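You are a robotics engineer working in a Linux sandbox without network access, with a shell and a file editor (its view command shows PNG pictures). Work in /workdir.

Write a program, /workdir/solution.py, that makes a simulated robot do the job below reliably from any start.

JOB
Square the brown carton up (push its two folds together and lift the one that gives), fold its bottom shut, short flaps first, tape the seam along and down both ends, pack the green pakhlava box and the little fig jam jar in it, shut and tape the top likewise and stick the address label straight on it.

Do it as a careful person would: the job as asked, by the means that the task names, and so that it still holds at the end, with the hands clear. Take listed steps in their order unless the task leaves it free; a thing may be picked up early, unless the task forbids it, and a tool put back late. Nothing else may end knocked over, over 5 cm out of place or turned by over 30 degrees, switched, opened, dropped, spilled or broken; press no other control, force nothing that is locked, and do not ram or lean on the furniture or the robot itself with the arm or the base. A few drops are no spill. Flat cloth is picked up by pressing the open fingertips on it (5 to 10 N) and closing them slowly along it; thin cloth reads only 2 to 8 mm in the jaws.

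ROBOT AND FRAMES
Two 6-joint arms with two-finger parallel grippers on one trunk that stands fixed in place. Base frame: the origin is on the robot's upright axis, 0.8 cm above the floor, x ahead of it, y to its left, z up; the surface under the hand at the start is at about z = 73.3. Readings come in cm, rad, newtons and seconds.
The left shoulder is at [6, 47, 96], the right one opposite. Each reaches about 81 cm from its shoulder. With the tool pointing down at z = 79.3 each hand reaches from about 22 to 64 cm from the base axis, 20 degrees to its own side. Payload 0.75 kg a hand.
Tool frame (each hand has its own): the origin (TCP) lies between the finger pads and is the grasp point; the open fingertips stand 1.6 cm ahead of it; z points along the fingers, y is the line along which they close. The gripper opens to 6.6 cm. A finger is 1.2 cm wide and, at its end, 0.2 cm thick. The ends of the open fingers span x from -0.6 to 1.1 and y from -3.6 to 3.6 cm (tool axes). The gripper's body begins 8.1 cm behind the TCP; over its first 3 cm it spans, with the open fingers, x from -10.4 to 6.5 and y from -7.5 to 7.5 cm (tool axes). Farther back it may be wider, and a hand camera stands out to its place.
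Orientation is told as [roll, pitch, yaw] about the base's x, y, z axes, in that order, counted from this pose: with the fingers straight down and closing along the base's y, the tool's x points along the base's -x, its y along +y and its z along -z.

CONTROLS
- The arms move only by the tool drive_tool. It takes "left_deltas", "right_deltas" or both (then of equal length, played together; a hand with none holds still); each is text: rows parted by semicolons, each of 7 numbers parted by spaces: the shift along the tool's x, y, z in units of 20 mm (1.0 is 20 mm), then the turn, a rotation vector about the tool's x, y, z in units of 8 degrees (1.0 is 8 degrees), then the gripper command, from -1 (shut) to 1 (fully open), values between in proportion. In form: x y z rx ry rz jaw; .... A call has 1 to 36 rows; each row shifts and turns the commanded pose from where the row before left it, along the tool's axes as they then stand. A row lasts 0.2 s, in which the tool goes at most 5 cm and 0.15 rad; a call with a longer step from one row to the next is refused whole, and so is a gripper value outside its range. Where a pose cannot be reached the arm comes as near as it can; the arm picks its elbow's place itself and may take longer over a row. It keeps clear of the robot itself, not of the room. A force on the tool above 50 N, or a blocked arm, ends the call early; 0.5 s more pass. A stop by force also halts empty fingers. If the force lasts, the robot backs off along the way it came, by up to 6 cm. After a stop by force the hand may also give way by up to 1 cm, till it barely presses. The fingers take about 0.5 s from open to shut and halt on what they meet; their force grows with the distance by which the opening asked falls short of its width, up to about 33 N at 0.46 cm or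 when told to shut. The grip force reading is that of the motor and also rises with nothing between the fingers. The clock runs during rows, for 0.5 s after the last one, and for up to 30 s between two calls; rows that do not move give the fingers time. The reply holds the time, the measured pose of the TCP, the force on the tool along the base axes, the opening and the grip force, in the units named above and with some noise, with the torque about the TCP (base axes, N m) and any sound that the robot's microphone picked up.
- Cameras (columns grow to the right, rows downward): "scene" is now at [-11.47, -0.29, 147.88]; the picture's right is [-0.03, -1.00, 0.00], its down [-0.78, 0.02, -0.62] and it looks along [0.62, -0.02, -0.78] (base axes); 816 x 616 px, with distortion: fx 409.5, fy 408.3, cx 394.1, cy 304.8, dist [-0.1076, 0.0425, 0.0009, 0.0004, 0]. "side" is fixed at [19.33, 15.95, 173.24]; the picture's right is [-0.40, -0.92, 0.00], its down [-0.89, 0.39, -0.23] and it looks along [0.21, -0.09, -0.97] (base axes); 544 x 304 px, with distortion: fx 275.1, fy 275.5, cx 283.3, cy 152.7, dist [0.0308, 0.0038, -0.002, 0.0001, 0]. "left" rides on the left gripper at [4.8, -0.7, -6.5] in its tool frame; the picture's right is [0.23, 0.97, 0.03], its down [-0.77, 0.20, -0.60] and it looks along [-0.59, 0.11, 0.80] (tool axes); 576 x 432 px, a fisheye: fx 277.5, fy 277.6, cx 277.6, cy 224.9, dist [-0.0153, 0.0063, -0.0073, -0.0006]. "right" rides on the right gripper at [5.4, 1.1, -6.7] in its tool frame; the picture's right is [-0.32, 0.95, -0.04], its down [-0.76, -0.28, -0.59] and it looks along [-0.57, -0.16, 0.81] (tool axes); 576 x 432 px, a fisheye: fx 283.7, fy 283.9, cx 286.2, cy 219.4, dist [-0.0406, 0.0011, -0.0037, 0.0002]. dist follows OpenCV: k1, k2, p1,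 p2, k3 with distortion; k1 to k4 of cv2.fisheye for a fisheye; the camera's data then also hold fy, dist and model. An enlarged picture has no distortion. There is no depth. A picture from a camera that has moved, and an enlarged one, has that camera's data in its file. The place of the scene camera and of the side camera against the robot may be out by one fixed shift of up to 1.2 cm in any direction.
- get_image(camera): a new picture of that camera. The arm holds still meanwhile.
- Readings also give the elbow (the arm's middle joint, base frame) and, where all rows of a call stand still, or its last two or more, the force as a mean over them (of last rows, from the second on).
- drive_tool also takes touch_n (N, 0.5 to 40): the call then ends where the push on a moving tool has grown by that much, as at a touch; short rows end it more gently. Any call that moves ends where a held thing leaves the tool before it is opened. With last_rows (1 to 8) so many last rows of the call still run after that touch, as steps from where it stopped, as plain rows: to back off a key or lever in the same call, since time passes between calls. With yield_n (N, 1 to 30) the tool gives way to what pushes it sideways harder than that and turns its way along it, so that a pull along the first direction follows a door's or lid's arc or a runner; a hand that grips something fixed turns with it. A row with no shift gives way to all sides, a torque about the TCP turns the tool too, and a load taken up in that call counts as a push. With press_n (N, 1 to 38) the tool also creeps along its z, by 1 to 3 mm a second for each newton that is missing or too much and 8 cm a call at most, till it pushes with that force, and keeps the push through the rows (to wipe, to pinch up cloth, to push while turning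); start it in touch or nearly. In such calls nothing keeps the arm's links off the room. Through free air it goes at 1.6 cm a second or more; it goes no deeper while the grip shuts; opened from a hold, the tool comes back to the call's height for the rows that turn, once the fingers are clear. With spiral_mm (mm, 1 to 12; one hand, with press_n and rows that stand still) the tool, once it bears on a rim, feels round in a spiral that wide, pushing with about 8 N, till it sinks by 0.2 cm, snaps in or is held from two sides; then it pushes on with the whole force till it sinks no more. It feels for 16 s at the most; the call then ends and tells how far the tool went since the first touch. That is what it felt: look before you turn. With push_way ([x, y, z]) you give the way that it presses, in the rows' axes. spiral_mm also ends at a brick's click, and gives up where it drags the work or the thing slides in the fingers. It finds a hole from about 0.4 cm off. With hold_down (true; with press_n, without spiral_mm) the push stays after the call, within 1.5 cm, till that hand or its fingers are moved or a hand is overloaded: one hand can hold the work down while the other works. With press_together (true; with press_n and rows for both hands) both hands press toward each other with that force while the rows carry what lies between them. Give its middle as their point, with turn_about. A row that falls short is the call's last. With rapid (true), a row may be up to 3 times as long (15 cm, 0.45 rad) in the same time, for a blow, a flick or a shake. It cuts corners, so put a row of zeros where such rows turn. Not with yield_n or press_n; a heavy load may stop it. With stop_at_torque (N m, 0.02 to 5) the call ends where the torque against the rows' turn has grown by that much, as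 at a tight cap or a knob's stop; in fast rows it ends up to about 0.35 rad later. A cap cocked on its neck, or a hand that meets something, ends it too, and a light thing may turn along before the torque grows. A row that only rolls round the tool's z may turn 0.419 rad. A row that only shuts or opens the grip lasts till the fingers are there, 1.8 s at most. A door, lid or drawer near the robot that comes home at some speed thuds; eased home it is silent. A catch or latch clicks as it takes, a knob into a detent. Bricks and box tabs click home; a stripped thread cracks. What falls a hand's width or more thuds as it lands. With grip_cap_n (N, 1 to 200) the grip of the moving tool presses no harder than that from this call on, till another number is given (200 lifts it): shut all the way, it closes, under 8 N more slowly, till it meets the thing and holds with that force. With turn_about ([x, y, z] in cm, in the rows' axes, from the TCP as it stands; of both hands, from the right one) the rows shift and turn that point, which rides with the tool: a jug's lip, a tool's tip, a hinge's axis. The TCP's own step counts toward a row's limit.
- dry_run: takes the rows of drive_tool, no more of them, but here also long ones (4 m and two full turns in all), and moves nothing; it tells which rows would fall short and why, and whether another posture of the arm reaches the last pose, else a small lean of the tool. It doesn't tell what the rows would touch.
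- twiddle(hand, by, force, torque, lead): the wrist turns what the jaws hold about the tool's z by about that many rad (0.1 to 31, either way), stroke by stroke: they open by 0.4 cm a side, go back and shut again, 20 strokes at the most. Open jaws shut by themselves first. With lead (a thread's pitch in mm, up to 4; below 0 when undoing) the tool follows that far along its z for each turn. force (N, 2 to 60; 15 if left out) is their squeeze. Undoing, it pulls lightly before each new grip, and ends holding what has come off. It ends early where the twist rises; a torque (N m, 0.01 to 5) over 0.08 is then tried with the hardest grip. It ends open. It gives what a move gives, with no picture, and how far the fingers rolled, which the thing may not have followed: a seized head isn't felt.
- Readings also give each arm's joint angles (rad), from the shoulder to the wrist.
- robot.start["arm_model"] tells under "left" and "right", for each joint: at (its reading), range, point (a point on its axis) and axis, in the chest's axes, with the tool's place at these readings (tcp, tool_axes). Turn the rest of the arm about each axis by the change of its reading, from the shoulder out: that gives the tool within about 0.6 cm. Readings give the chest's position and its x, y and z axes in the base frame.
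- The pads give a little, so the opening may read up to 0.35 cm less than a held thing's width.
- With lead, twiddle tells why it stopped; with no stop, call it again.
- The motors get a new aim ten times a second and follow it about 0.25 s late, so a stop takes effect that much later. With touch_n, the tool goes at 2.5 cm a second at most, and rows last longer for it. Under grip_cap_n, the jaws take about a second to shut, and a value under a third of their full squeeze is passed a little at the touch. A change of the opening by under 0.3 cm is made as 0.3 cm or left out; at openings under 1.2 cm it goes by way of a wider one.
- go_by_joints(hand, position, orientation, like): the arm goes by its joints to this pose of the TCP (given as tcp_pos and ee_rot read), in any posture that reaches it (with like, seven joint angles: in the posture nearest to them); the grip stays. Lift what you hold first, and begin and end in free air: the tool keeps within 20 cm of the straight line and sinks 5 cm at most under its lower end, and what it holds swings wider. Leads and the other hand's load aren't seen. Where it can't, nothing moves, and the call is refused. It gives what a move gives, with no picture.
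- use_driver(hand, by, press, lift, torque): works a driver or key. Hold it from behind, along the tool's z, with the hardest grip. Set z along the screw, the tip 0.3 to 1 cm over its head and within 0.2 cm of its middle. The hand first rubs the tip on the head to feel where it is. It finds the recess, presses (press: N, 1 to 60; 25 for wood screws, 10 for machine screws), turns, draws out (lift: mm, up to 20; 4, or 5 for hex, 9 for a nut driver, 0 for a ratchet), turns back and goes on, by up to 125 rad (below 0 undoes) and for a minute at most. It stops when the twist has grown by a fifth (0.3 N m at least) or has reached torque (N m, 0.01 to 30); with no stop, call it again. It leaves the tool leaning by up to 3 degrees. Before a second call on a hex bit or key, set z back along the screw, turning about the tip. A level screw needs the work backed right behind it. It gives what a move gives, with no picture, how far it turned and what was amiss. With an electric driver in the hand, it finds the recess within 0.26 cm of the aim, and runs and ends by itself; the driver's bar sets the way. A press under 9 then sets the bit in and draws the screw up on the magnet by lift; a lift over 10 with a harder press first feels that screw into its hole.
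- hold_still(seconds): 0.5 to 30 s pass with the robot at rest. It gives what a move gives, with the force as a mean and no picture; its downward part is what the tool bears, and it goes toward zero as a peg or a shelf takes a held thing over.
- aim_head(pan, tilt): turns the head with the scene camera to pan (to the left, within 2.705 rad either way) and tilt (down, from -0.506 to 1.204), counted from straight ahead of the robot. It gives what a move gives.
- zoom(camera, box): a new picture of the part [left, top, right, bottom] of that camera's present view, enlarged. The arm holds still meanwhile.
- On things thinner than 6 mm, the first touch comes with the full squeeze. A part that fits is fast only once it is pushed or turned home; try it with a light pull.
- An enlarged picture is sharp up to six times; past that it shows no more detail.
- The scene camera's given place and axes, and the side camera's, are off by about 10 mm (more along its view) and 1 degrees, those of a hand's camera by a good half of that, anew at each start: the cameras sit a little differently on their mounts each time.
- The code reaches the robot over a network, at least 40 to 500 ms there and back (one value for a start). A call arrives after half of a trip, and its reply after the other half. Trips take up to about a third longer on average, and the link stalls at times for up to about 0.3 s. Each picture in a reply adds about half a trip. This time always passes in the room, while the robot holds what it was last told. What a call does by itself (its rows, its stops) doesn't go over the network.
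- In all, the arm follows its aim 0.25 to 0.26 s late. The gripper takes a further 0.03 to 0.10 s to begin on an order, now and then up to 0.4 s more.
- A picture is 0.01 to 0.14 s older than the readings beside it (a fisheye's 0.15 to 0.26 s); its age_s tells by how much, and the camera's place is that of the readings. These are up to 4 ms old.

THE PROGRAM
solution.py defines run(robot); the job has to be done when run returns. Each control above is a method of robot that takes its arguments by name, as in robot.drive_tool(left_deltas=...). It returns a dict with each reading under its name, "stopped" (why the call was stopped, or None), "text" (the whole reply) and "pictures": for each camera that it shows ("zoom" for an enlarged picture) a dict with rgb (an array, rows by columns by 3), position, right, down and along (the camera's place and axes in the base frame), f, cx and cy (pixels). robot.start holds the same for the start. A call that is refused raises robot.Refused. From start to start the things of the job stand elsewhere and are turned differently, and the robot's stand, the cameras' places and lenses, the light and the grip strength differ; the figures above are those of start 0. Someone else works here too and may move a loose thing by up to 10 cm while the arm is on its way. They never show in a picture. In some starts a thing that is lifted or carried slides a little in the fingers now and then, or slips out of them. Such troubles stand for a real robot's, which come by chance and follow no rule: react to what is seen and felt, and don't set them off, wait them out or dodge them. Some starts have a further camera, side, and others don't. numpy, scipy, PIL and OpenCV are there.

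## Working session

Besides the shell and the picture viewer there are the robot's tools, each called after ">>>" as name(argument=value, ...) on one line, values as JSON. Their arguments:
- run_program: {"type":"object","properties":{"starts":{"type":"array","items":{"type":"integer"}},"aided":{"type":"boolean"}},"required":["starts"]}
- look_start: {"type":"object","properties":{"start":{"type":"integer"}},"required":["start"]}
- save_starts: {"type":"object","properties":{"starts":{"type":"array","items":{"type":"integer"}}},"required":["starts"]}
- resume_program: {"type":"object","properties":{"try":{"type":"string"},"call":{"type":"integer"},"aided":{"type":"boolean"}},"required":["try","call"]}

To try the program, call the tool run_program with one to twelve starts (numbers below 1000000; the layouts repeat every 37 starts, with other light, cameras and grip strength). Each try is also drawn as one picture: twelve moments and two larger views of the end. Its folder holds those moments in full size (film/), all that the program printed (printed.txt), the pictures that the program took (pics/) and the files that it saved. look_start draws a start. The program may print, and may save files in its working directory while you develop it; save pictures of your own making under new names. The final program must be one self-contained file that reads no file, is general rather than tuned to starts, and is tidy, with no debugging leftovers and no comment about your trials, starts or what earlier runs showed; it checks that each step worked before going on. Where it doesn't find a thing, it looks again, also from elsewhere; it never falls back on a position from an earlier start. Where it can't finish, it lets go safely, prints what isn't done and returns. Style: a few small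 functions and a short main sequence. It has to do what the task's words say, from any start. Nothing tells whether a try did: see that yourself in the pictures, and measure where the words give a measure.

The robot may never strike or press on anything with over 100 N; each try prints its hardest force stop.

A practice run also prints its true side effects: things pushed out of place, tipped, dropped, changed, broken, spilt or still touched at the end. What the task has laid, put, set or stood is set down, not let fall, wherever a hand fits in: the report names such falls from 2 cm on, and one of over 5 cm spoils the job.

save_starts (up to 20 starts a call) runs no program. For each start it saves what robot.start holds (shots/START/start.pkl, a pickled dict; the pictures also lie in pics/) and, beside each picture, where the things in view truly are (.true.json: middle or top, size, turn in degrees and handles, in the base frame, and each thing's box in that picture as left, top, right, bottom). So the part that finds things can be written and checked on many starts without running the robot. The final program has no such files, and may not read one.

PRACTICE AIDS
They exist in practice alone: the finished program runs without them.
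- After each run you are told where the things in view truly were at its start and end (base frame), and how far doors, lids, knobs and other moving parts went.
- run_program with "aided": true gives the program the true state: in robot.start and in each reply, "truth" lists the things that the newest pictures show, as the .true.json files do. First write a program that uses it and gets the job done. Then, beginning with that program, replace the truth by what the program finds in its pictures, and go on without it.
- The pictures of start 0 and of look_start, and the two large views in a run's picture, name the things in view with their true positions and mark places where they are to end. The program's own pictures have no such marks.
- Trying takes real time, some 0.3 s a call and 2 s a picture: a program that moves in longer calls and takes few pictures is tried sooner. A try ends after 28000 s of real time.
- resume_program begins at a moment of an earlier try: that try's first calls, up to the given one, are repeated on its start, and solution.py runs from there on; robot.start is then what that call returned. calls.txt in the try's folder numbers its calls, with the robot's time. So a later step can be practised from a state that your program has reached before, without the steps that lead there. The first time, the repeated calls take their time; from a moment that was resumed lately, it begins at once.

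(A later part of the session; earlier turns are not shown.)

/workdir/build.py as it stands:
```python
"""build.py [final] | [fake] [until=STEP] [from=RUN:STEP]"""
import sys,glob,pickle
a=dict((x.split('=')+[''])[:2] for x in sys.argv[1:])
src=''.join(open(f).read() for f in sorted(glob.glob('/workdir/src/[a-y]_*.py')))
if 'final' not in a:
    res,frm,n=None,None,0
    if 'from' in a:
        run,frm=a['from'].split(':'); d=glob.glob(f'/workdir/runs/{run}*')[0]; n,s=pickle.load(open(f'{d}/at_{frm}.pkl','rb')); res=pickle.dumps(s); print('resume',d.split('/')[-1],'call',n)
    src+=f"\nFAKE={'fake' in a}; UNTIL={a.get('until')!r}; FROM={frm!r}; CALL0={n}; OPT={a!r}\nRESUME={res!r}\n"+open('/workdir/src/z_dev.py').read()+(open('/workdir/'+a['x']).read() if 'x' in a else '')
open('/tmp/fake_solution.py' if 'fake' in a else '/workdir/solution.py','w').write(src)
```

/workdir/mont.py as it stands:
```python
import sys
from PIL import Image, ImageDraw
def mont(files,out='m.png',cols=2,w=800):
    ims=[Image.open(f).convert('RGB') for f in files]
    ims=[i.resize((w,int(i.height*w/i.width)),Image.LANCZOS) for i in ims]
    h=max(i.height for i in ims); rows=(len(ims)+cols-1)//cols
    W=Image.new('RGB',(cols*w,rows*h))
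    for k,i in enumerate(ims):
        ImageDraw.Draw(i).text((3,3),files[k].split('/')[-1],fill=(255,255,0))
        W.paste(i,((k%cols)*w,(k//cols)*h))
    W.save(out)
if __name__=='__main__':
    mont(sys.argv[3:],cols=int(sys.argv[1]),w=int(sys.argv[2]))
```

```bash
cd /workdir && ls runs | tail -12 && ls runs/095* && cut -c1-230 runs/095*/log.txt | head -70; cat src/z_dev.py | head -80
```

```text
090_start6
091_start6
092_start38
092_start39
092_start41
092_start44
092_start47
092_start50
093_start44
094_start44
095_start44
096_start44
at_square.pkl
at_t1.pkl
calls.txt
film
film.png
log.txt
pics
printed.txt
rec.pkl
solution.py
v067.jpg
v068.jpg
v070.jpg
v071.jpg
v073.jpg
v075.jpg
v077.jpg
v079.jpg
v081.jpg
v083.jpg
v085.jpg
v087.jpg
v089.jpg
v091.jpg
v093.jpg
v094.jpg
v095.jpg
v097.jpg
v098.jpg
v100.jpg
v102.jpg
v104.jpg
v106.jpg
v108.jpg
v110.jpg
v112.jpg
v113.jpg
v114.jpg
STEP square 66 t=134
  67 SEE carton s q1.37 40.4,-10.3,73.3/-82 d 0.0,-0.0,0.0/-0 v 1 err -1.2,-0.1/-0.4 
  68 SEE carton s q1.37 40.4,-10.3,73.3/-82 d -0.0,0.0,0.0/0 v 2 err -1.2,-0.1/-0.4 
  . 69 travel:395 l e=-0.2,-0.2,0.0 r0 F=-6,6,1 w0.0 r e=0.2,-0.0,0.2 r0 F=9,2,-4 w3.5
      70 0.1,1.2,0.0/0 
  71 SEE carton s q1.37 40.4,-10.3,73.3/-82 d -0.0,-0.0,0.0/0 v 2 err -1.2,-0.1/-0.4 
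  rooms best_drift 10 3.1,2.8,4.5,5.9
  . 72 open_carton:1082 l e=-0.2,0.1,-0.0 r1 F=-1,3,12 w0.0 r e=0.2,-0.0,-0.1 r0 F=2,-1,6 w3.5
      73 0.1,1.2,0.0/0 
  . 74 open_carton:1084 r e=0.1,-0.1,-0.1 r1 F=-4,-2,2 w3.5
      75 -1.0,1.1,0.0/-1 
  . 76 open_to:1072 l e=-0.1,-0.0,0.0 r0 F=0,7,13 w0.0 r e=-0.2,0.1,-0.1 r1 F=2,-6,-4 w3.6
    chord 36.86
      77 -1.1,1.0,0.0/-1 
  . 78 open_to:1072 l e=-0.2,-0.0,0.0 r0 F=-7,20,17 w0.0 r e=-0.2,0.2,0.0 r1 F=5,-12,-6 w3.7
    chord 36.82
      79 -1.1,1.0,0.0/-1 wl=2 wr=2
  . 80 open_to:1072 l e=-0.2,-0.0,0.0 r0 F=-8,20,17 w0.0 r e=-0.1,0.3,0.2 r1 F=8,-11,-5 w3.7
    chord 36.69
      81 -1.2,1.0,0.0/-1 wl=8 wr=8
  . 82 open_to:1072 l e=-0.1,-0.1,0.0 r0 F=-5,17,12 w0.0 r e=-0.3,0.3,0.2 r1 F=0,-13,-1 w3.7
    chord 35.88
      83 -1.8,1.1,0.0/-1 wl=26 wr=26
  . 84 open_to:1072 l e=-0.0,-0.2,0.1 r0 F=2,1,3 w0.0 r e=0.1,-0.1,-0.1 r0 F=-1,-3,-4 w3.5
    chord 32.13
      85 -4.7,1.2,0.0/-1 wl=60 wr=60
  . 86 open_to:1072 l e=-0.4,-0.5,0.2 r1 F=7,-6,-6 w3.0 r e=-0.6,0.1,-1.4 r2 F=-2,-1,6 w3.4
    chord 22.16
      87 3.4,0.0,0.0/2 wl=115 wr=115
  . 88 bend_past_square:1105 l e=-1.0,0.7,-2.3 r4 F=2,-1,5 w3.0
      89 1.2,0.0,0.0/2 dz0.2 tilt 2 wl=122 wr=122
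RETRY the carton fell back
  . 90 rise:974 l e=-0.0,0.2,-0.2 r0 F=7,-6,-3 w3.0
      91 -5.3,0.4,0.0/5 wl=75 wr=75
  . 92 rise:974 r e=0.1,0.1,-0.1 r1 F=0,1,-5 w3.5
      93 -4.2,0.5,0.0/5 wl=66 wr=66
  94 SEE carton s q1.23 39.4,-9.4,73.3/-78 d -4.3,-0.8,0.0/4 v 68 err -1.3,-0.1/-1.1 wl=66 wr=66
  95 SEE carton s q1.22 39.4,-9.4,73.3/-78 d 0.0,-0.0,0.0/-0 v 68 err -1.3,-0.1/-1.2 wl=66 wr=66
  . 96 travel:395 l e=-0.1,0.0,0.2 r0 F=-6,7,2 w0.0 r e=0.1,-0.1,-0.1 r0 F=0,-0,3 w3.5
      97 0.1,1.3,0.0/1 wl=66 wr=66
  98 SEE carton s q0.96 39.5,-9.3,73.3/-78 d -0.1,0.0,0.0/0 v 68 err -1.3,-0.1/-0.7 wl=66 wr=66
  rooms best_drift 6 3.6,2.7,5.5,7.0
  . 99 open_carton:1094 l e=-0.1,0.2,-0.1 r0 F=0,2,14 w0.0
      100 0.2,1.3,0.0/1 wl=66 wr=66
  . 101 travel:395 r e=0.1,0.1,0.2 r1 F=0,0,-6 w3.5
      102 0.2,1.3,0.0/1 wl=66 wr=66
  . 103 open_to:1072 l e=-0.0,-0.0,-0.0 r0 F=1,2,8 w0.0 r e=0.8,-0.5,1.1 r2 F=2,-8,16 w3.4
    chord 32.04
      104 -0.2,1.6,0.0/2 wl=63 wr=63
  . 105 open_to:1072 l e=-0.3,-0.4,0.2 r1 F=5,-5,-5 w3.0 r e=-0.4,0.2,-1.3 r2 F=1,1,5 w3.5
    chord 22.01
      106 5.2,0.8,0.0/3 wl=125 wr=125
  . 107 bend_past_square:1105 l e=-1.1,0.9,-2.6 r4 F=0,0,4 w3.0
      108 1.4,0.8,0.0/3 wl=125 wr=125
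RETRY the carton fell back
  . 109 rise:974 l e=-0.0,-0.0,-0.3 r0 F=7,-7,-2 w3.0
      110 -1.4,0.7,0.0/4 wl=108 wr=108
  . 111 rise:974 r e=0.2,0.2,-0.1 r1 F=0,1,-6 w3.5
      112 0.5,0.6,0.0/3 wl=77 wr=77
  113 SEE carton s q1.25 39.9,-13.5,73.3/-76 d 0.3,-0.5,0.0/2 v 79 err -1.1,-0.0/-1.0 wl=77 wr=77
STEP t1 113 t=230
DONE 113 t=230


# ======================= DEV HOOK =======================
import pickle, traceback, time
np.set_printoptions(precision=1, suppress=True, linewidth=200)
_LOG = open('log.txt', 'w'); _REC = open('rec.pkl', 'wb'); _N = [CALL0, 0.0, '']
NAMES = 'ready survey room square t1 bshort bfar bnear blong btape t2 t3 slide spread box jar back tshort tfar tnear tlong ttape label lay press'.split()
def log(*a): print(*a, file=_LOG, flush=True)
def F(v, n=1): return ','.join('%.*f' % (n, x) for x in v)
def FF(T): return F(place(T)) + '/%.0f' % yaw_of(T)
class Spy:
    def __init__(s, r): s.r = r; s.start = r.start; s.Refused = r.Refused; s.truth = {}
    def __getattr__(s, name):
        def f(**k):
            r = getattr(s.r, name)(**k); _N[0] += 1; _N[1] = r.get('clock', _N[1]); s.last = r
            if r.get('pictures') and name == 'zoom': s.truth = {t['name']: t for t in r.get('truth', [])}; s.pic = r['pictures']['zoom']; s.cam = k['camera']
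            return r
        return f
_call = Arms.call
def call(self, control, **k):
    try: _call(self, control, **k)
    finally:
        r = self.robot.last
        who = [f for f in traceback.extract_stack() if f.name not in ('call', 'spy', 'play', 'glide', 'move', 'run', '<lambda>', 'wait', 'attempt', 'sweep')][-1]
        hs = [h for h in HANDS if h + '_deltas' in k or k.get('hand') == h]
        extra = [l for l in r['text'].split('\n') if not l.startswith(('clock', 'left_', 'right_', 'left joints', 'right joints', 'chest', 'head', 'stops so'))]
        log('  .', _N[0], '%s:%d' % (who.name, who.lineno), *['%s e=%s r%.0f F=%s w%.1f' % (h[0], F(place(self[h].at - self[h].pose)), norm(difference(self[h].at, self[h].pose)[3:]), F(r.get(h + '_ft_force', []), 0), self[h].opening) for h in hs], *([] if FAKE else extra))
        a = self[RIGHT]
        if who.name == 'roll': log('    roller', F(place(inv(JOB.rim) @ a.at @ a.nose)), 'q', F(a.measured, 0))
        if who.name == 'open_to': log('    chord', '%.2f' % norm(place(a.at @ shift(y=-a.opening / 2) - self[LEFT].at @ shift(-0.5))))
        if _N[2] in OPT.get('trace', '').split(','):
            look_at(JOB, CARTON); record(JOB, 'trace')
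            if CARTON in JOB.robot.truth: log('     ', _N[0], FF(inv(JOB.carton) @ true_carton(JOB)), true_text(JOB))
Arms.call = call
def true_carton(job):
    T = job.robot.truth; c = T.get(CARTON)
    if not c: return None
    st = job.stance; yaw = wrap(c['yaw'] + 70, 180) - 70
    th = [t['now'] for n, t in T.items() if n.endswith(('left wall', 'right wall'))] + [180 - t['now'] for n, t in T.items() if n.endswith('back wall')] + [88]
    return spot(*c['centre'][:2], job.table, yaw) @ shift(7.5 * cos(th[0]), {2: 7.7, 4: -7.7}.get(st, 0))
def true_text(job):
    T = job.robot.truth; c = T.get(CARTON)
    if not c: return ''
    dz = c['centre'][2] - job.table - [.2, .2, 12.7, 15.6, 5.3][job.stance]; dt = c.get('tilt', 0) - [0, 0, 90, 180, 90][job.stance]
    return ('dz%.1f tilt %s ' % (dz, dt) if abs(dz) > .55 or abs(dt) > 1 else '') + ' '.join(sorted(''.join(w[0] for w in n.split()[2:4])[::-1] + '=%d' % t['now'] for n, t in T.items() if abs(t.get('now', 0)) > 2.5 and 'back wall' not in n))
def record(job, kind, **extra):
    if FAKE: return
    cv2.imwrite('v%03d.jpg' % _N[0], np.ascontiguousarray(job.robot.pic['rgb'][..., ::-1]), [cv2.IMWRITE_JPEG_QUALITY, 96, cv2.IMWRITE_JPEG_SAMPLING_FACTOR, cv2.IMWRITE_JPEG_SAMPLING_FACTOR_444])
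    pickle.dump(dict(n=_N[0], kind=kind, cam=job.robot.cam, step=_N[2], pic={k: v for k, v in job.robot.pic.items() if k != 'rgb'}, truth=job.robot.truth, state=snapshot(job), **extra), _REC); _REC.flush()
def plain(v):
    if isinstance(v, Block): return ('B', v.frame, v.size)
    if isinstance(v, Load): return ('L', [plain(x) for x in v])
    if isinstance(v, dict): return {k: plain(x) for k, x in v.items() if k != 'rgb'}
    if isinstance(v, list): return [plain(x) for x in v]
    return v
def rich(v):
    if isinstance(v, tuple) and len(v) == 2 and isinstance(v[0], str): return Load(*rich(v[1]))
    if isinstance(v, tuple) and len(v) == 3 and isinstance(v[0], str): return Block(*v[1:])
    if isinstance(v, dict): return {k: rich(x) for k, x in v.items()}
    if isinstance(v, list): return [rich(x) for x in v]
    return v
def snapshot(job): return plain(dict(job={k: v for k, v in vars(job).items() if k not in ('robot', 'arms')}, arms={h: vars(a) for h, a in job.arms.items()}))
def wrapped(name, after):
    inner = globals()[name]
    def f(*a):
        out = inner(*a)
        try: after(out, *a)
        except Exception as e: log('hook error', name, repr(e))
        return out
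    globals()[name] = f
def _located(out, job, picture, model):
    q, f, v = out; record(job, model.name, frame=picture.frame, grey=picture.grey, result=out); t = job.robot.truth.get(model.name)
    T = None if not t else true_carton(job) if model.name == CARTON else spot(*t['centre'], t['yaw'])
    log(' ', _N[0], 'SEE', model.name.split()[-1], job.robot.cam[0], 'q%.2f' % q, FF(f), 'd', FF(inv(model.frame) @ f), 'v', F(v[:1] if model.name == CARTON else v * 100, 0), *(['err', F(place(f - T)[:2]) + '/%.1f' % wrap(yaw_of(f) - yaw_of(T), 180), true_text(job) if model.name == CARTON else ''] if t else []))
wrapped('locate', _located)
def _gun(out, job, *_):
    a = job.arms[RIGHT]; record(job, 'held ' + GUN); t = job.robot.truth.get(GUN); log('  gun: grip', F(place(a.load.grip)), 'dip %.0f' % atan(-a.load.grip[2, 2], a.load.grip[0, 2]), 'true', t and F(carried(inv(a.at @ inv(a.load.grip)), [t['centre']])[0] - (0, 0, 2.9)))
wrapped('find_gun_in_hand', _gun)
def _tape(out, picture, xs, zs):
    c = [np.log(np.median(colours_at(picture, xs, y + np.linspace(-0.8, 0.8, 9), zs), 0) + 4) for y in (-4.8, 0, 4.8)]; d = c[1] - (c[0] + c[2]) / 2
```

```bash
cd /workdir && for r in 093 094 096; do echo == $r; cut -c1-200 runs/${r}_start44/log.txt | grep -v SEE | sed -n 18,42p; done; sed -n 80,140p src/z_dev.py
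```

```text
== 093
  . 82 open_to:1066 l e=-0.2,-0.1,0.1 r0 F=-11,23,20 w0.0 r e=-0.3,0.3,0.2 r1 F=0,-13,-3 w3.7
    chord 35.83
      83 -1.8,1.0,0.0/-1 wl=26
  . 84 open_to:1066 l e=0.2,0.3,-0.4 r1 F=6,-5,-6 w3.0 r e=0.3,-0.1,-0.1 r1 F=-0,-4,16 w3.3
    chord 26.87
      85 2.4,0.9,0.0/1 wl=90 wr=90
  . 86 bend_past_square:1096 l e=-1.2,0.8,-2.8 r4 F=1,-2,4 w3.0 heard: thud
      87 3.3,0.1,0.0/1 wl=34
  . 88 bend_past_square:1098 r e=-0.3,-0.7,-1.6 r2 F=2,0,4 w3.5
      89 3.3,0.1,0.0/1 wl=34
  . 90 rise:973 l e=0.1,0.1,-0.2 r0 F=8,-8,-1 w3.0
      91 3.3,0.1,0.0/1 wl=34
  . 92 bend_past_square:1100 r e=-0.3,-0.4,-0.9 r1 F=-6,-5,3 w3.5
      93 3.3,0.1,0.0/1 wl=34
  . 94 bend_past_square:1101
      95 3.3,0.1,0.0/1 wl=34
  . 96 bend_past_square:1102 r e=0.1,0.1,-0.1 r0 F=9,4,-4 w3.5
      97 3.3,0.1,0.0/1 wl=34
  . 98 rise:973 r e=0.0,-0.2,-0.2 r0 F=0,1,-5 w3.5
      99 3.3,0.1,0.0/1 wl=34
RETRY the carton did not stay square
  . 101 rise:973 l e=-0.1,-0.0,-0.2 r0 F=0,-1,-5 w3.0
      102 -0.1,0.7,0.0/-0 wl=34
  . 103 rise:973 r e=0.2,-0.1,0.0 r0 F=0,0,-5 w3.5
      104 -0.1,0.7,0.0/-0 wl=34
== 094
left 82 -0.5,0.8,0.0/1 wl=85 wr=85 rtip 11.1,0.1,15.1
  . 83 _x:1653 l e=0.1,0.1,-0.2 r0 F=-0,-0,-6 w3.1
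left 85 -2.8,0.6,0.0/0 wl=34 wr=34 rtip 11.0,-0.3,14.3
  . 86 _x:1653 l e=-0.1,-0.1,-0.0 r0 F=-8,7,-1 w3.1
left 88 -2.8,0.6,0.0/0 wl=34 wr=34 rtip 11.0,-0.3,14.3
  . 89 _x:1653 l e=-1.2,0.9,-3.2 r4 F=-0,1,2 w3.1
left 91 -2.8,0.6,0.0/0 wl=34 wr=34 rtip 11.0,-0.3,14.3
STEP t1 91 t=184
DONE 91 t=184
== 096
  . 82 open_to:1072 l e=-0.2,-0.0,0.0 r0 F=-6,19,17 w0.0 r e=-0.3,0.3,0.2 r1 F=0,-13,-2 w3.7
    chord 35.90
      83 -1.8,1.1,0.0/-1 wl=26 wr=26
  . 84 open_to:1072 l e=-0.2,-0.1,-0.0 r0 F=-4,6,8 w0.0 r e=0.1,-0.1,-0.1 r0 F=2,-2,-4 w3.5
    chord 32.29
      85 -4.6,1.4,0.0/0 wl=60 wr=60
  . 86 open_to:1072 l e=-0.5,-0.5,-0.0 r1 F=7,-7,-7 w3.1 r e=-0.6,0.1,-1.5 r2 F=-2,-1,5 w3.4
    chord 22.24
      87 3.6,0.3,0.0/2 wl=117 wr=117
  . 88 rise:974 r e=0.1,-0.1,-0.1 r0 F=-0,1,-6 w3.5
      89 3.6,0.4,0.0/1 wl=55 wr=55
RETRY None
  . 90 rise:974 l e=-0.1,-0.0,-0.1 r0 F=6,-6,-6 w3.1
      91 3.6,0.4,0.0/1 wl=55 wr=55
  . 92 rise:974 r e=0.1,0.1,-0.0 r0 F=0,0,-4 w3.5
      93 3.6,0.4,0.0/1 wl=55 wr=55
  . 96 travel:395 l e=-0.0,-0.0,0.1 r0 F=-7,8,1 w0.0 r e=0.2,0.0,-0.2 r0 F=-1,0,1 w3.5
      97 0.1,1.3,0.0/-0 wl=55 wr=55
  rooms best_drift 0 3.5,2.9,7.0,6.6
  . 99 open_carton:1094 l e=-0.3,0.2,-0.0 r1 F=-9,11,14 w0.0
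      100 0.1,1.1,0.0/-1 wl=55 wr=55
  . 101 travel:395 r e=-0.1,0.0,-0.0 r0 F=-8,-0,-1 w3.5
      102 0.1,1.1,0.0/-1 wl=55 wr=55
  . 103 open_to:1072 l e=-0.2,-0.1,0.1 r0 F=-5,8,0 w0.0 r e=0.3,-0.5,0.3 r1 F=2,-5,4 w3.5
    chord 31.54
    c = [np.log(np.median(colours_at(picture, xs, y + np.linspace(-0.8, 0.8, 9), zs), 0) + 4) for y in (-4.8, 0, 4.8)]; d = c[1] - (c[0] + c[2]) / 2
    if np.size(xs) == 1 and zs[1] > -2: record(JOB, 'tape', frame=JOB.rim @ picture.frame)
    log('  TAPE %.0f' % np.mean(xs), '%.2f' % (d @ (2, -1, 0)), F(d * 100, 0), out)
wrapped('shows_tape', _tape)
def _packed(out, job, name): record(job, 'packed ' + name); log('  PACKED', out)
wrapped('is_packed', _packed)
wrapped('feeder_is_bare', lambda out, job: (record(job, 'bare'), log('  BARE', _N[0], out)))
wrapped('calibrate', lambda out, job: log('CAL cam', F(difference(job.mount, np.eye(4)), 2), *[F(a.zeros, 2) for a in job.arms.values()]))
wrapped('choose_spots', lambda out, job: log('  work', FF(job.work_spot), 'pack', FF(job.pack_spot), 'edge', FF(job.edge), 'table %.2f' % job.table, *[F(job.things[n].size) for n in (BOX, JAR)]))
wrapped('roomiest', lambda i, *rooms: log('  rooms', traceback.extract_stack()[-3].name, i, F(np.array(rooms)[:, i])))
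wrapped('best_fit', lambda out, signs, shape, spans: spans == [4, 4, 30] and log('  LABEL', F(out), '%.2f' % np.average(signs, weights=shape(*out))))
_back = back_off
def back_off(job):
    import sys
    log('RETRY', sys.exc_info()[1]); _back(job)
if FAKE:
    def find(job, name, leeway=0):
        look_at(job, name)
        if name == CARTON:
            if job.angle < 9: job.carton = true_carton(job)
            return job.carton
        if _N[2] == 'survey':
            t = job.robot.truth[name]; job.things[name] = Block(spot(*t['centre'][:2], job.table + 7.5 * (name == LABEL), t['yaw']), np.array(t['size']) * ((.83, .83, 1) if name == JAR else 1))
        return job.things[name].frame
    def find_table(job): look(job, (45, 0, 74), 9); job.table = job.robot.truth[CARTON]['foot_top_z'][0]; job.edge = spot(np.clip(place(true_carton(job))[0] - 13, 21, 31.5), -5, job.table, 0)
    def see_fingertips(picture, arm, reach): return [(t, project(picture, place(arm.at @ shift(*t)))) for t in np.array([(0, 3, 0), (0, -3, 0)])]
    _feel = feel_table
    def feel_table(job):
        t = job.table
        with suppress(Trouble): _feel(job)
        job.table = t
        rise(job, 10, LEFT)
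    def find_gun_in_hand(job, *_): job.arms[RIGHT].load = job.arms[RIGHT].load._replace(grip=aim(-2.9, -1.75, 1, 0, 41, 180))
    def confirm_flaps(job, which, angle): job.upper_flaps[which] = angle
    def is_packed(job, name): job.park(); return True
    find_stance = check_label = shows_tape = feeder_is_bare = lambda *a: True
def run(robot):
    global JOB
    spy = Spy(robot)
    if RESUME: spy.start = spy.hold_still(seconds=0.5)
    JOB = job = Job(spy); first = 0
    if RESUME:
        s = rich(pickle.loads(RESUME)); vars(job).update(s['job']); first = NAMES.index(FROM)
        job.lens['rgb'] = np.zeros((616, 816, 3), np.uint8)
        for h in HANDS: vars(job.arms[h]).update(s['arms'][h]); job.arms[h].read(spy.start)
    try:
        for name, (_, *step) in list(zip(NAMES, STEPS, strict=True))[first:]:
            _N[2] = name; log('STEP', name, _N[0], 't=%.0f' % _N[1]); pickle.dump((_N[0], snapshot(job)), open('at_%s.pkl' % name, 'wb'))
            if name == UNTIL: break
            attempt(job, *step)
        log('DONE', _N[0], 't=%.0f' % _N[1])
    except Exception as e:
        log('FAILED', _N[2], repr(e), [(f.name, f.lineno) for f in traceback.extract_tb(e.__traceback__)[1:]])
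        if isinstance(e, Trouble): give_up(job)
    if not FAKE and job.carton is not None:
        look_at(job, CARTON); record(job, 'end')
```

```bash
cd /workdir && python3 mont.py 2 700 runs/095_start44/v085.jpg runs/095_start44/v087.jpg runs/095_start44/v089.jpg runs/095_start44/v106.jpg
```

```text
(no output)
```

View /workdir/m.png

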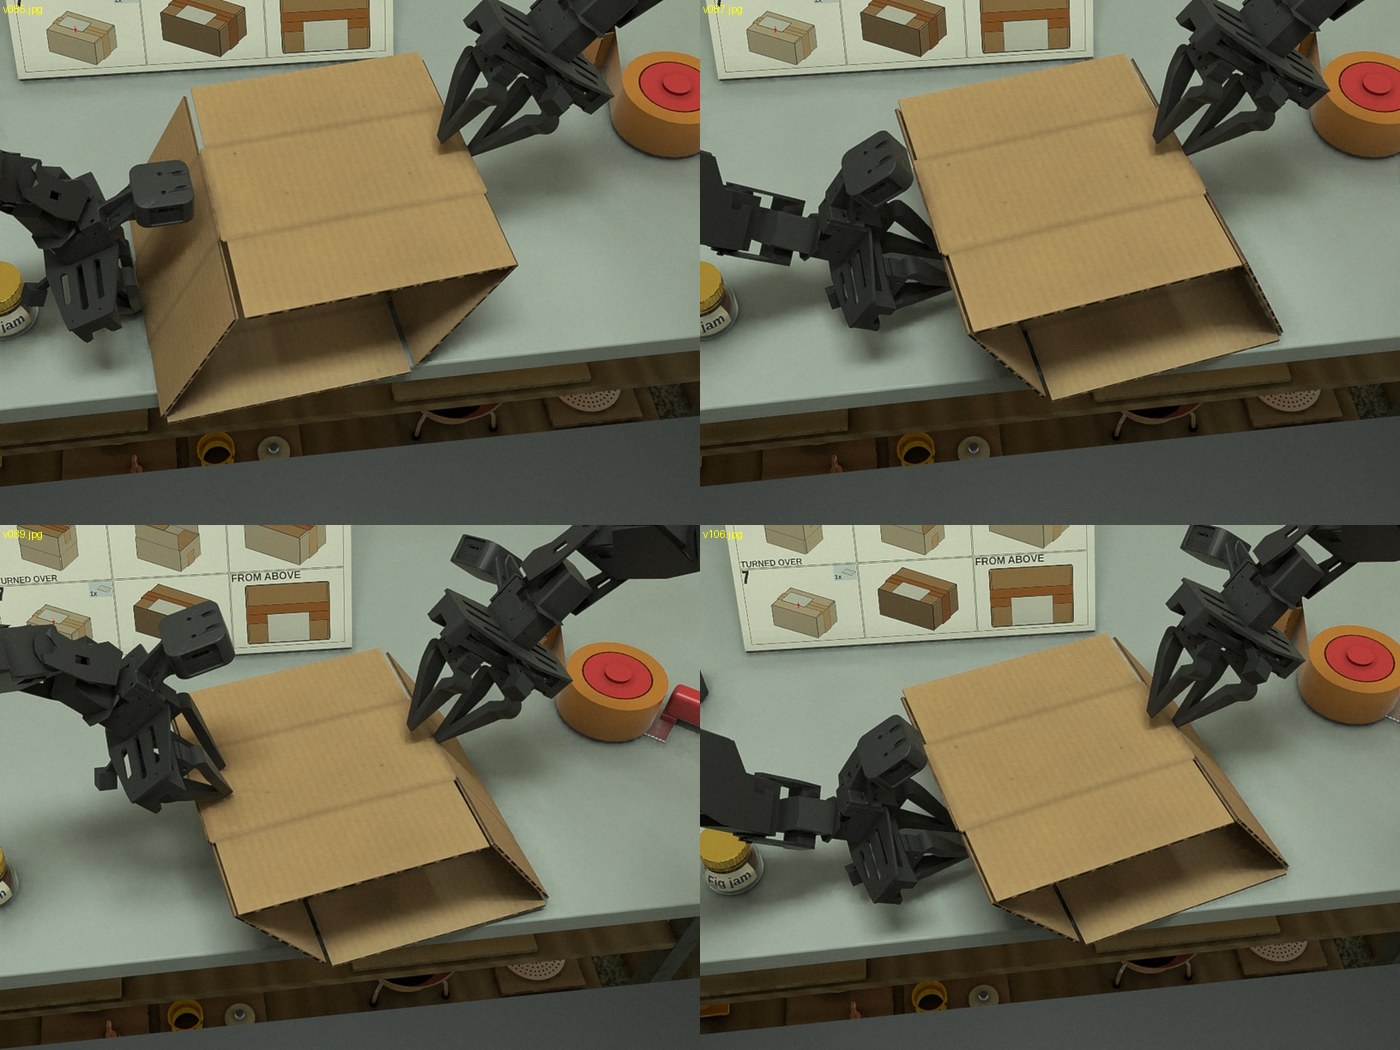

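```bash
cd /workdir && cut -c1-200 runs/096_start44/log.txt | sed -n 36,100p; ls runs/096_start44/*.jpg | head -50 | tr '\n' ' '
```

```text
      93 3.6,0.4,0.0/1 wl=55 wr=55
  94 SEE carton s q1.34 40.4,-17.2,73.3/-81 d 3.5,-0.9,0.0/1 v 56 err -1.3,-0.1/0.2 wl=55 wr=55
  95 SEE carton s q1.33 40.4,-17.2,73.3/-81 d -0.0,-0.0,0.0/0 v 56 err -1.3,-0.1/0.3 wl=55 wr=55
  . 96 travel:395 l e=-0.0,-0.0,0.1 r0 F=-7,8,1 w0.0 r e=0.2,0.0,-0.2 r0 F=-1,0,1 w3.5
      97 0.1,1.3,0.0/-0 wl=55 wr=55
  98 SEE carton s q1.12 40.6,-17.2,73.3/-80 d 0.0,0.2,0.0/0 v 55 err -1.1,-0.0/0.8 wl=55 wr=55
  rooms best_drift 0 3.5,2.9,7.0,6.6
  . 99 open_carton:1094 l e=-0.3,0.2,-0.0 r1 F=-9,11,14 w0.0
      100 0.1,1.1,0.0/-1 wl=55 wr=55
  . 101 travel:395 r e=-0.1,0.0,-0.0 r0 F=-8,-0,-1 w3.5
      102 0.1,1.1,0.0/-1 wl=55 wr=55
  . 103 open_to:1072 l e=-0.2,-0.1,0.1 r0 F=-5,8,0 w0.0 r e=0.3,-0.5,0.3 r1 F=2,-5,4 w3.5
    chord 31.54
      104 -0.7,1.4,0.0/0 wl=52 wr=52
  . 105 open_to:1072 l e=0.2,0.4,-0.8 r1 F=8,-4,-11 w3.1 r e=1.0,0.3,1.8 r3 F=-8,-5,33 w3.1
    chord 24.48
      106 -5.6,1.7,0.0/2 dz1.0 tilt 6 wl=94 wr=94
  . 107 bend_past_square:1105 l e=-0.4,0.1,-0.2 r1 F=1,1,19 w3.0
      108 -0.4,1.7,0.0/2 wl=86 wr=86
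  . 109 bend_past_square:1109 r e=-0.5,-0.6,-1.5 r2 F=1,0,2 w3.5
      110 -4.5,0.6,0.0/0 wl=55 wr=55
  . 111 rise:974 l e=0.1,0.1,-0.1 r0 F=7,-7,-3 w3.0
      112 -4.5,0.6,0.0/0 wl=55 wr=55
  . 113 bend_past_square:1111 r e=-0.2,-0.4,-0.6 r1 F=-7,-4,3 w3.5
      114 -10.1,0.6,0.0/3 wl=42 wr=42
  . 115 bend_past_square:1112
      116 -10.1,0.6,0.0/3 wl=42 wr=42
  . 117 bend_past_square:1113 r e=-0.1,0.1,-0.0 r0 F=8,4,-4 w3.5
      118 -10.1,0.5,0.0/3 wl=41 wr=41
  . 119 rise:974 r e=0.0,0.1,0.0 r0 F=1,1,-6 w3.5
      120 -10.1,0.5,0.0/3 wl=41 wr=41
  121 SEE carton s q1.06 37.3,-2.9,73.3/-78 d -10.2,-0.8,0.0/3 v 42 err -1.3,-0.1/-0.6 wl=41 wr=41
RETRY the carton did not stay square
  . 122 rise:974 l e=-0.1,0.0,-0.2 r0 F=1,-1,-5 w3.0
      123 0.2,1.3,0.0/1 wl=41 wr=41
  . 124 rise:974 r e=0.0,0.2,-0.1 r0 F=0,1,-5 w3.5
      125 0.2,1.3,0.0/1 wl=41 wr=41
  126 SEE carton s q1.15 37.3,-3.0,73.3/-77 d 0.0,0.0,0.0/0 v 42 err -1.2,-0.1/-0.5 wl=41 wr=41
  127 SEE carton s q1.16 37.3,-3.0,73.3/-78 d -0.0,-0.1,0.0/-0 v 43 err -1.3,-0.1/-0.8 wl=41 wr=41
  . 128 travel:395 l e=0.0,-0.0,0.1 r0 F=2,-2,3 w0.0 r e=-0.1,0.1,0.2 r0 F=2,0,3 w3.5
      129 0.2,1.3,0.0/1 wl=41 wr=41
  130 SEE carton s q1.16 37.3,-3.0,73.3/-78 d -0.0,0.0,0.0/-0 v 43 err -1.3,-0.1/-0.8 wl=41 wr=41
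  rooms best_drift 12 2.0,3.3,4.0,5.6
  . 131 open_carton:1094 l e=-0.3,0.2,-0.0 r0 F=-6,9,20 w0.0
      132 0.2,1.3,0.0/1 wl=41 wr=41
  . 133 travel:395 r e=-0.2,0.2,0.0 r0 F=-0,1,-6 w3.5
      134 0.2,1.3,0.0/1 wl=41 wr=41
  . 135 open_to:1072 l e=-0.2,-0.1,0.0 r0 F=1,-0,0 w0.0 r e=-0.6,0.6,0.0 r1 F=1,1,-4 w3.5
    chord 30.43
      136 -0.5,1.3,0.0/-0 wl=40 wr=40
  . 137 open_to:1072 l e=-0.3,-0.3,0.1 r1 F=2,-3,1 w3.0 r e=-1.0,-0.2,-2.0 r3 F=-7,-4,2 w3.5
    chord 22.12
      138 12.1,1.5,0.0/1 wl=40 wr=40
  . 139 bend_past_square:1105 l e=-1.0,0.8,-2.6 r4 F=2,-1,2 w3.0
      140 5.2,1.5,0.0/1 wl=40 wr=40
RETRY the carton fell back
  . 141 rise:974 l e=-0.2,0.1,-0.6 r1 F=3,-3,-3 w3.0
      142 5.2,1.5,0.0/1 wl=40 wr=40
  . 143 rise:974 r e=0.0,0.2,-0.0 r0 F=0,1,-5 w3.5
      144 5.2,1.5,0.0/1 wl=40 wr=40
  145 SEE carton s q1.26 40.3,-14.5,73.3/-76 d 5.0,0.6,0.0/1 v 39 err -0.9,-0.0/0.6 wl=40 wr=40
  146 SEE carton s q1.27 40.4,-14.5,73.3/-76 d 0.0,0.1,0.0/-0 v 39 err -0.8,-0.1/0.6 wl=40 wr=40
  . 147 travel:395 l e=-0.1,0.1,-0.1 r0 F=-7,8,1 w0.0 r e=0.0,0.1,0.5 r0 F=2,-0,4 w3.5
      148 0.1,0.8,0.0/-1 wl=40 wr=40
  149 SEE carton s q1.22 40.5,-14.5,73.3/-77 d -0.0,0.0,0.0/-0 v 38 err -0.8,-0.0/0.3 wl=40 wr=40
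runs/096_start44/v067.jpg runs/096_start44/v068.jpg runs/096_start44/v070.jpg runs/096_start44/v071.jpg runs/096_start44/v073.jpg runs/096_start44/v075.jpg runs/096_start44/v077.jpg runs/096_start44/v079.jpg runs/096_start44/v081.jpg runs/096_start44/v083.jpg runs/096_start44/v085.jpg runs/096_start44/v087.jpg runs/096_start44/v089.jpg runs/096_start44/v091.jpg runs/096_start44/v093.jpg runs/096_start44/v094.jpg runs/096_start44/v095.jpg runs/096_start44/v097.jpg runs/096_start44/v098.jpg runs/096_start44/v100.jpg runs/096_start44/v102.jpg runs/096_start44/v104.jpg runs/096_start44/v106.jpg runs/096_start44/v108.jpg runs/096_start44/v110.jpg runs/096_start44/v112.jpg runs/096_start44/v114.jpg runs/096_start44/v116.jpg runs/096_start44/v118.jpg runs/096_start44/v120.jpg runs/096_start44/v121.jpg runs/096_start44/v123.jpg runs/096_start44/v125.jpg runs/096_start44/v126.jpg runs/096_start44/v127.jpg runs/096_start44/v129.jpg runs/096_start44/v130.jpg runs/096_start44/v132.jpg runs/096_start44/v134.jpg runs/096_start44/v136.jpg runs/096_start44/v138.jpg runs/096_start44/v140.jpg runs/096_start44/v142.jpg runs/096_start44/v144.jpg runs/096_start44/v145.jpg runs/096_start44/v146.jpg runs/096_start44/v148.jpg runs/096_start44/v149.jpg runs/096_start44/v151.jpg runs/096_start44/v153.jpg 
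```

```bash
cd /workdir && python3 mont.py 3 560 runs/096_start44/v102.jpg runs/096_start44/v104.jpg runs/096_start44/v106.jpg runs/095_start44/v102.jpg runs/095_start44/v104.jpg runs/095_start44/v106.jpg
```

```text
(no output)
```

View /workdir/m.png

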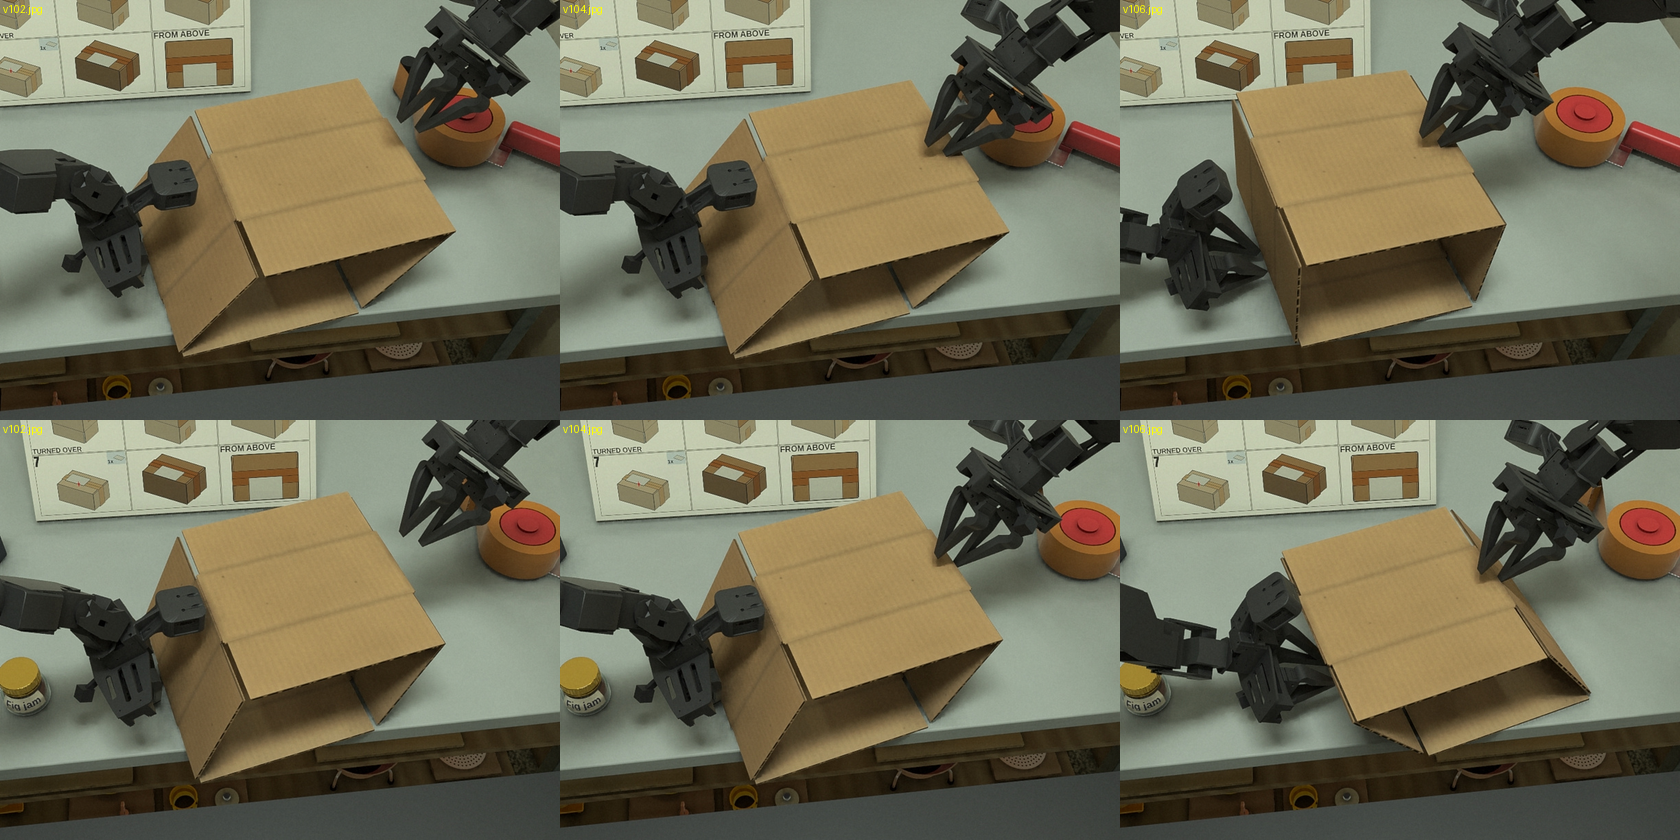

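```bash
cd /workdir && for d in runs/08[7-9]* runs/09[0-2]*; do grep -A3 "open_to" $d/log.txt 2>/dev/null | grep -B2 "bend_past" | head -3 | cut -c1-130 | tr '\n' ' ' | sed "s|^|$(basename $d) |"; echo; done | grep chord; cat ed.py; cat fk.sh
```

```text
087_start11   . 81 open_to:1056 l e=0.6,0.1,0.1 r1 F=8,-0,-1 w3.0 r e=0.1,-0.1,-0.2 r0 F=-5,-5,19 w3.3     chord 26.56   . 82 bend_past_square:1086 l e=-0.4,-0.0,-0.1 r1 F=3,2,24 w2.9 
087_start14   . 64 open_to:1056 l e=-0.0,-0.1,-0.1 r0 F=7,-7,-6 w3.0 r e=-0.1,0.4,-0.2 r0 F=-4,-3,19 w3.3     chord 26.04   . 65 bend_past_square:1086 l e=-0.4,0.0,-0.1 r1 F=2,0,23 w2.9 
087_start15   . 76 open_to:1056 l e=-0.2,0.0,-0.4 r1 F=4,-2,-6 w3.0 r e=0.1,-0.2,-0.1 r1 F=-5,-4,12 w3.4     chord 26.97   . 77 bend_past_square:1086 l e=-0.5,0.1,-0.0 r1 F=2,2,20 w3.0 
087_start16   . 78 open_to:1056 l e=0.2,0.3,-0.4 r1 F=7,-8,-8 w3.0 r e=-0.0,-0.3,0.1 r1 F=1,-4,19 w3.3     chord 26.94   . 79 bend_past_square:1086 l e=-0.4,0.1,0.1 r1 F=3,-4,23 w3.0 
087_start18   . 64 open_to:1056 l e=0.1,0.1,-0.4 r0 F=6,-3,-6 w3.0 r e=0.1,-0.1,0.1 r1 F=-7,-5,21 w3.3     chord 26.90   . 65 bend_past_square:1086 l e=-0.2,0.1,-0.1 r1 F=2,1,22 w3.0 
088_start0   . 76 open_to:1056 l e=-0.1,0.0,-0.2 r1 F=7,-4,-7 w3.0 r e=0.0,-0.1,-0.2 r0 F=-5,-5,15 w3.4     chord 26.76   . 77 bend_past_square:1086 l e=-0.2,0.3,-0.1 r1 F=1,-0,21 w2.9 
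088_start1   . 75 open_to:1056 l e=-0.2,0.2,-0.4 r1 F=4,-6,-8 w3.0 r e=0.1,0.1,-0.1 r1 F=8,-0,14 w3.4     chord 26.79   . 76 bend_past_square:1086 l e=-0.3,0.2,0.1 r2 F=-1,-0,21 w3.0 
088_start17   . 78 open_to:1056 l e=-0.1,0.1,-0.1 r1 F=2,2,0 w3.0 r e=-0.0,0.1,-0.1 r0 F=-7,-5,20 w3.3     chord 26.52   . 79 bend_past_square:1086 l e=-0.4,0.1,-0.2 r1 F=-1,5,22 w3.0 
088_start19   . 76 open_to:1056 l e=0.2,0.0,0.1 r0 F=1,1,2 w3.0 r e=-0.0,0.2,-0.1 r0 F=-5,-4,17 w3.3     chord 26.14   . 77 bend_past_square:1086 l e=-0.4,0.3,-0.2 r1 F=-0,4,20 w3.0 
088_start6   . 76 open_to:1056 l e=0.0,0.2,-0.3 r1 F=9,-5,-7 w3.0 r e=-0.1,0.3,-0.2 r1 F=-8,-4,11 w3.4     chord 26.61   . 77 bend_past_square:1086 l e=-0.6,0.0,-0.0 r1 F=4,-3,21 w3.0 
088_start9   . 76 open_to:1056 l e=0.3,0.2,-0.0 r0 F=1,1,3 w3.0 r e=0.1,-0.2,-0.2 r0 F=-5,-5,19 w3.2     chord 26.65   . 77 bend_past_square:1086 l e=-0.2,0.0,0.1 r1 F=1,3,22 w2.9 
092_start38   . 75 open_to:1066 l e=-0.1,0.1,-0.3 r1 F=6,-7,-9 w2.9 r e=-0.1,-0.2,-0.1 r1 F=4,-2,16 w3.3     chord 26.86   . 76 bend_past_square:1096 l e=-0.3,0.3,0.1 r1 F=1,-2,23 w3.0 
092_start39   . 88 open_to:1066 l e=0.2,0.1,0.1 r0 F=2,0,-1 w2.8 r e=0.1,-0.0,-0.4 r1 F=-2,-3,8 w3.4     chord 26.43   . 89 bend_past_square:1096 l e=-0.6,0.1,0.0 r1 F=-1,3,21 w2.8 
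092_start41   . 76 open_to:1066 l e=-0.1,0.1,-0.6 r1 F=9,-8,-8 w2.9 r e=-0.2,-0.2,-0.0 r1 F=6,-1,14 w3.4     chord 26.90   . 77 bend_past_square:1096 l e=-0.5,0.1,-0.1 r1 F=0,2,20 w2.8 
092_start44   . 76 open_to:1066 l e=0.2,0.2,-0.3 r1 F=8,-4,-8 w3.0 r e=0.2,-0.2,-0.2 r1 F=-0,-4,14 w3.3     chord 26.81   . 77 bend_past_square:1096 l e=-1.2,0.9,-2.9 r4 F=1,-2,4 w3.0 heard: thud 
092_start47   . 74 open_to:1066 l e=0.2,0.2,-0.1 r0 F=1,3,1 w3.0 r e=0.2,-0.2,-0.2 r1 F=-1,-4,12 w3.4     chord 26.66   . 75 bend_past_square:1096 l e=-0.3,-0.1,-0.1 r1 F=-1,4,23 w3.0 
092_start50   . 73 open_to:1066 l e=-0.0,0.1,-0.4 r0 F=10,-8,-7 w3.0 r e=0.3,0.3,-0.1 r1 F=7,-0,11 w3.4     chord 26.36   . 74 bend_past_square:1096 l e=-0.3,0.2,-0.1 r1 F=8,-6,21 w3.0 
"""helper: from ed import sub; sub(file, old, new)"""
import glob
def sub(old,new,f=None):
    fs=[x for x in (glob.glob('/workdir/src/*.py') if f is None else [f]) if old in open(x).read()]
    assert len(fs)==1 and open(fs[0]).read().count(old)==1,(fs,old[:70])
    s=open(fs[0]).read(); open(fs[0],'w').write(s.replace(old,new))
def fun(name,new):
    """replace a top-level function"""
    import re
    for f in sorted(glob.glob('/workdir/src/[a-y]_*.py')):
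        s=open(f).read(); m=re.search(r'^def %s\(.*?(?=^\S|\Z)'%name,s,re.S|re.M)
        if m: open(f,'w').write(s[:m.start()]+(new.strip('\n')+'\n\n\n' if new.strip() else '')+s[m.end():]); return
    raise KeyError(name)
#!/bin/bash
cd /workdir; python3 build.py fake; sed -i "s/\[Z\] < -1.5:/[Z] < -15:/" /tmp/fake_solution.py; export OMP_NUM_THREADS=1 OPENBLAS_NUM_THREADS=1
printf '%s\n' ${@:-$(seq 0 19)} | xargs -P2 -n1 python3 dev/fake2.py | sort -n | sed -E 's/,7[345]\.[0-9]\//\//g; s/cpu [0-9]+ //; s/ (survey.r.q4|(room|.tape).r.q5)=0//g; s/ table [^|]*//'
```

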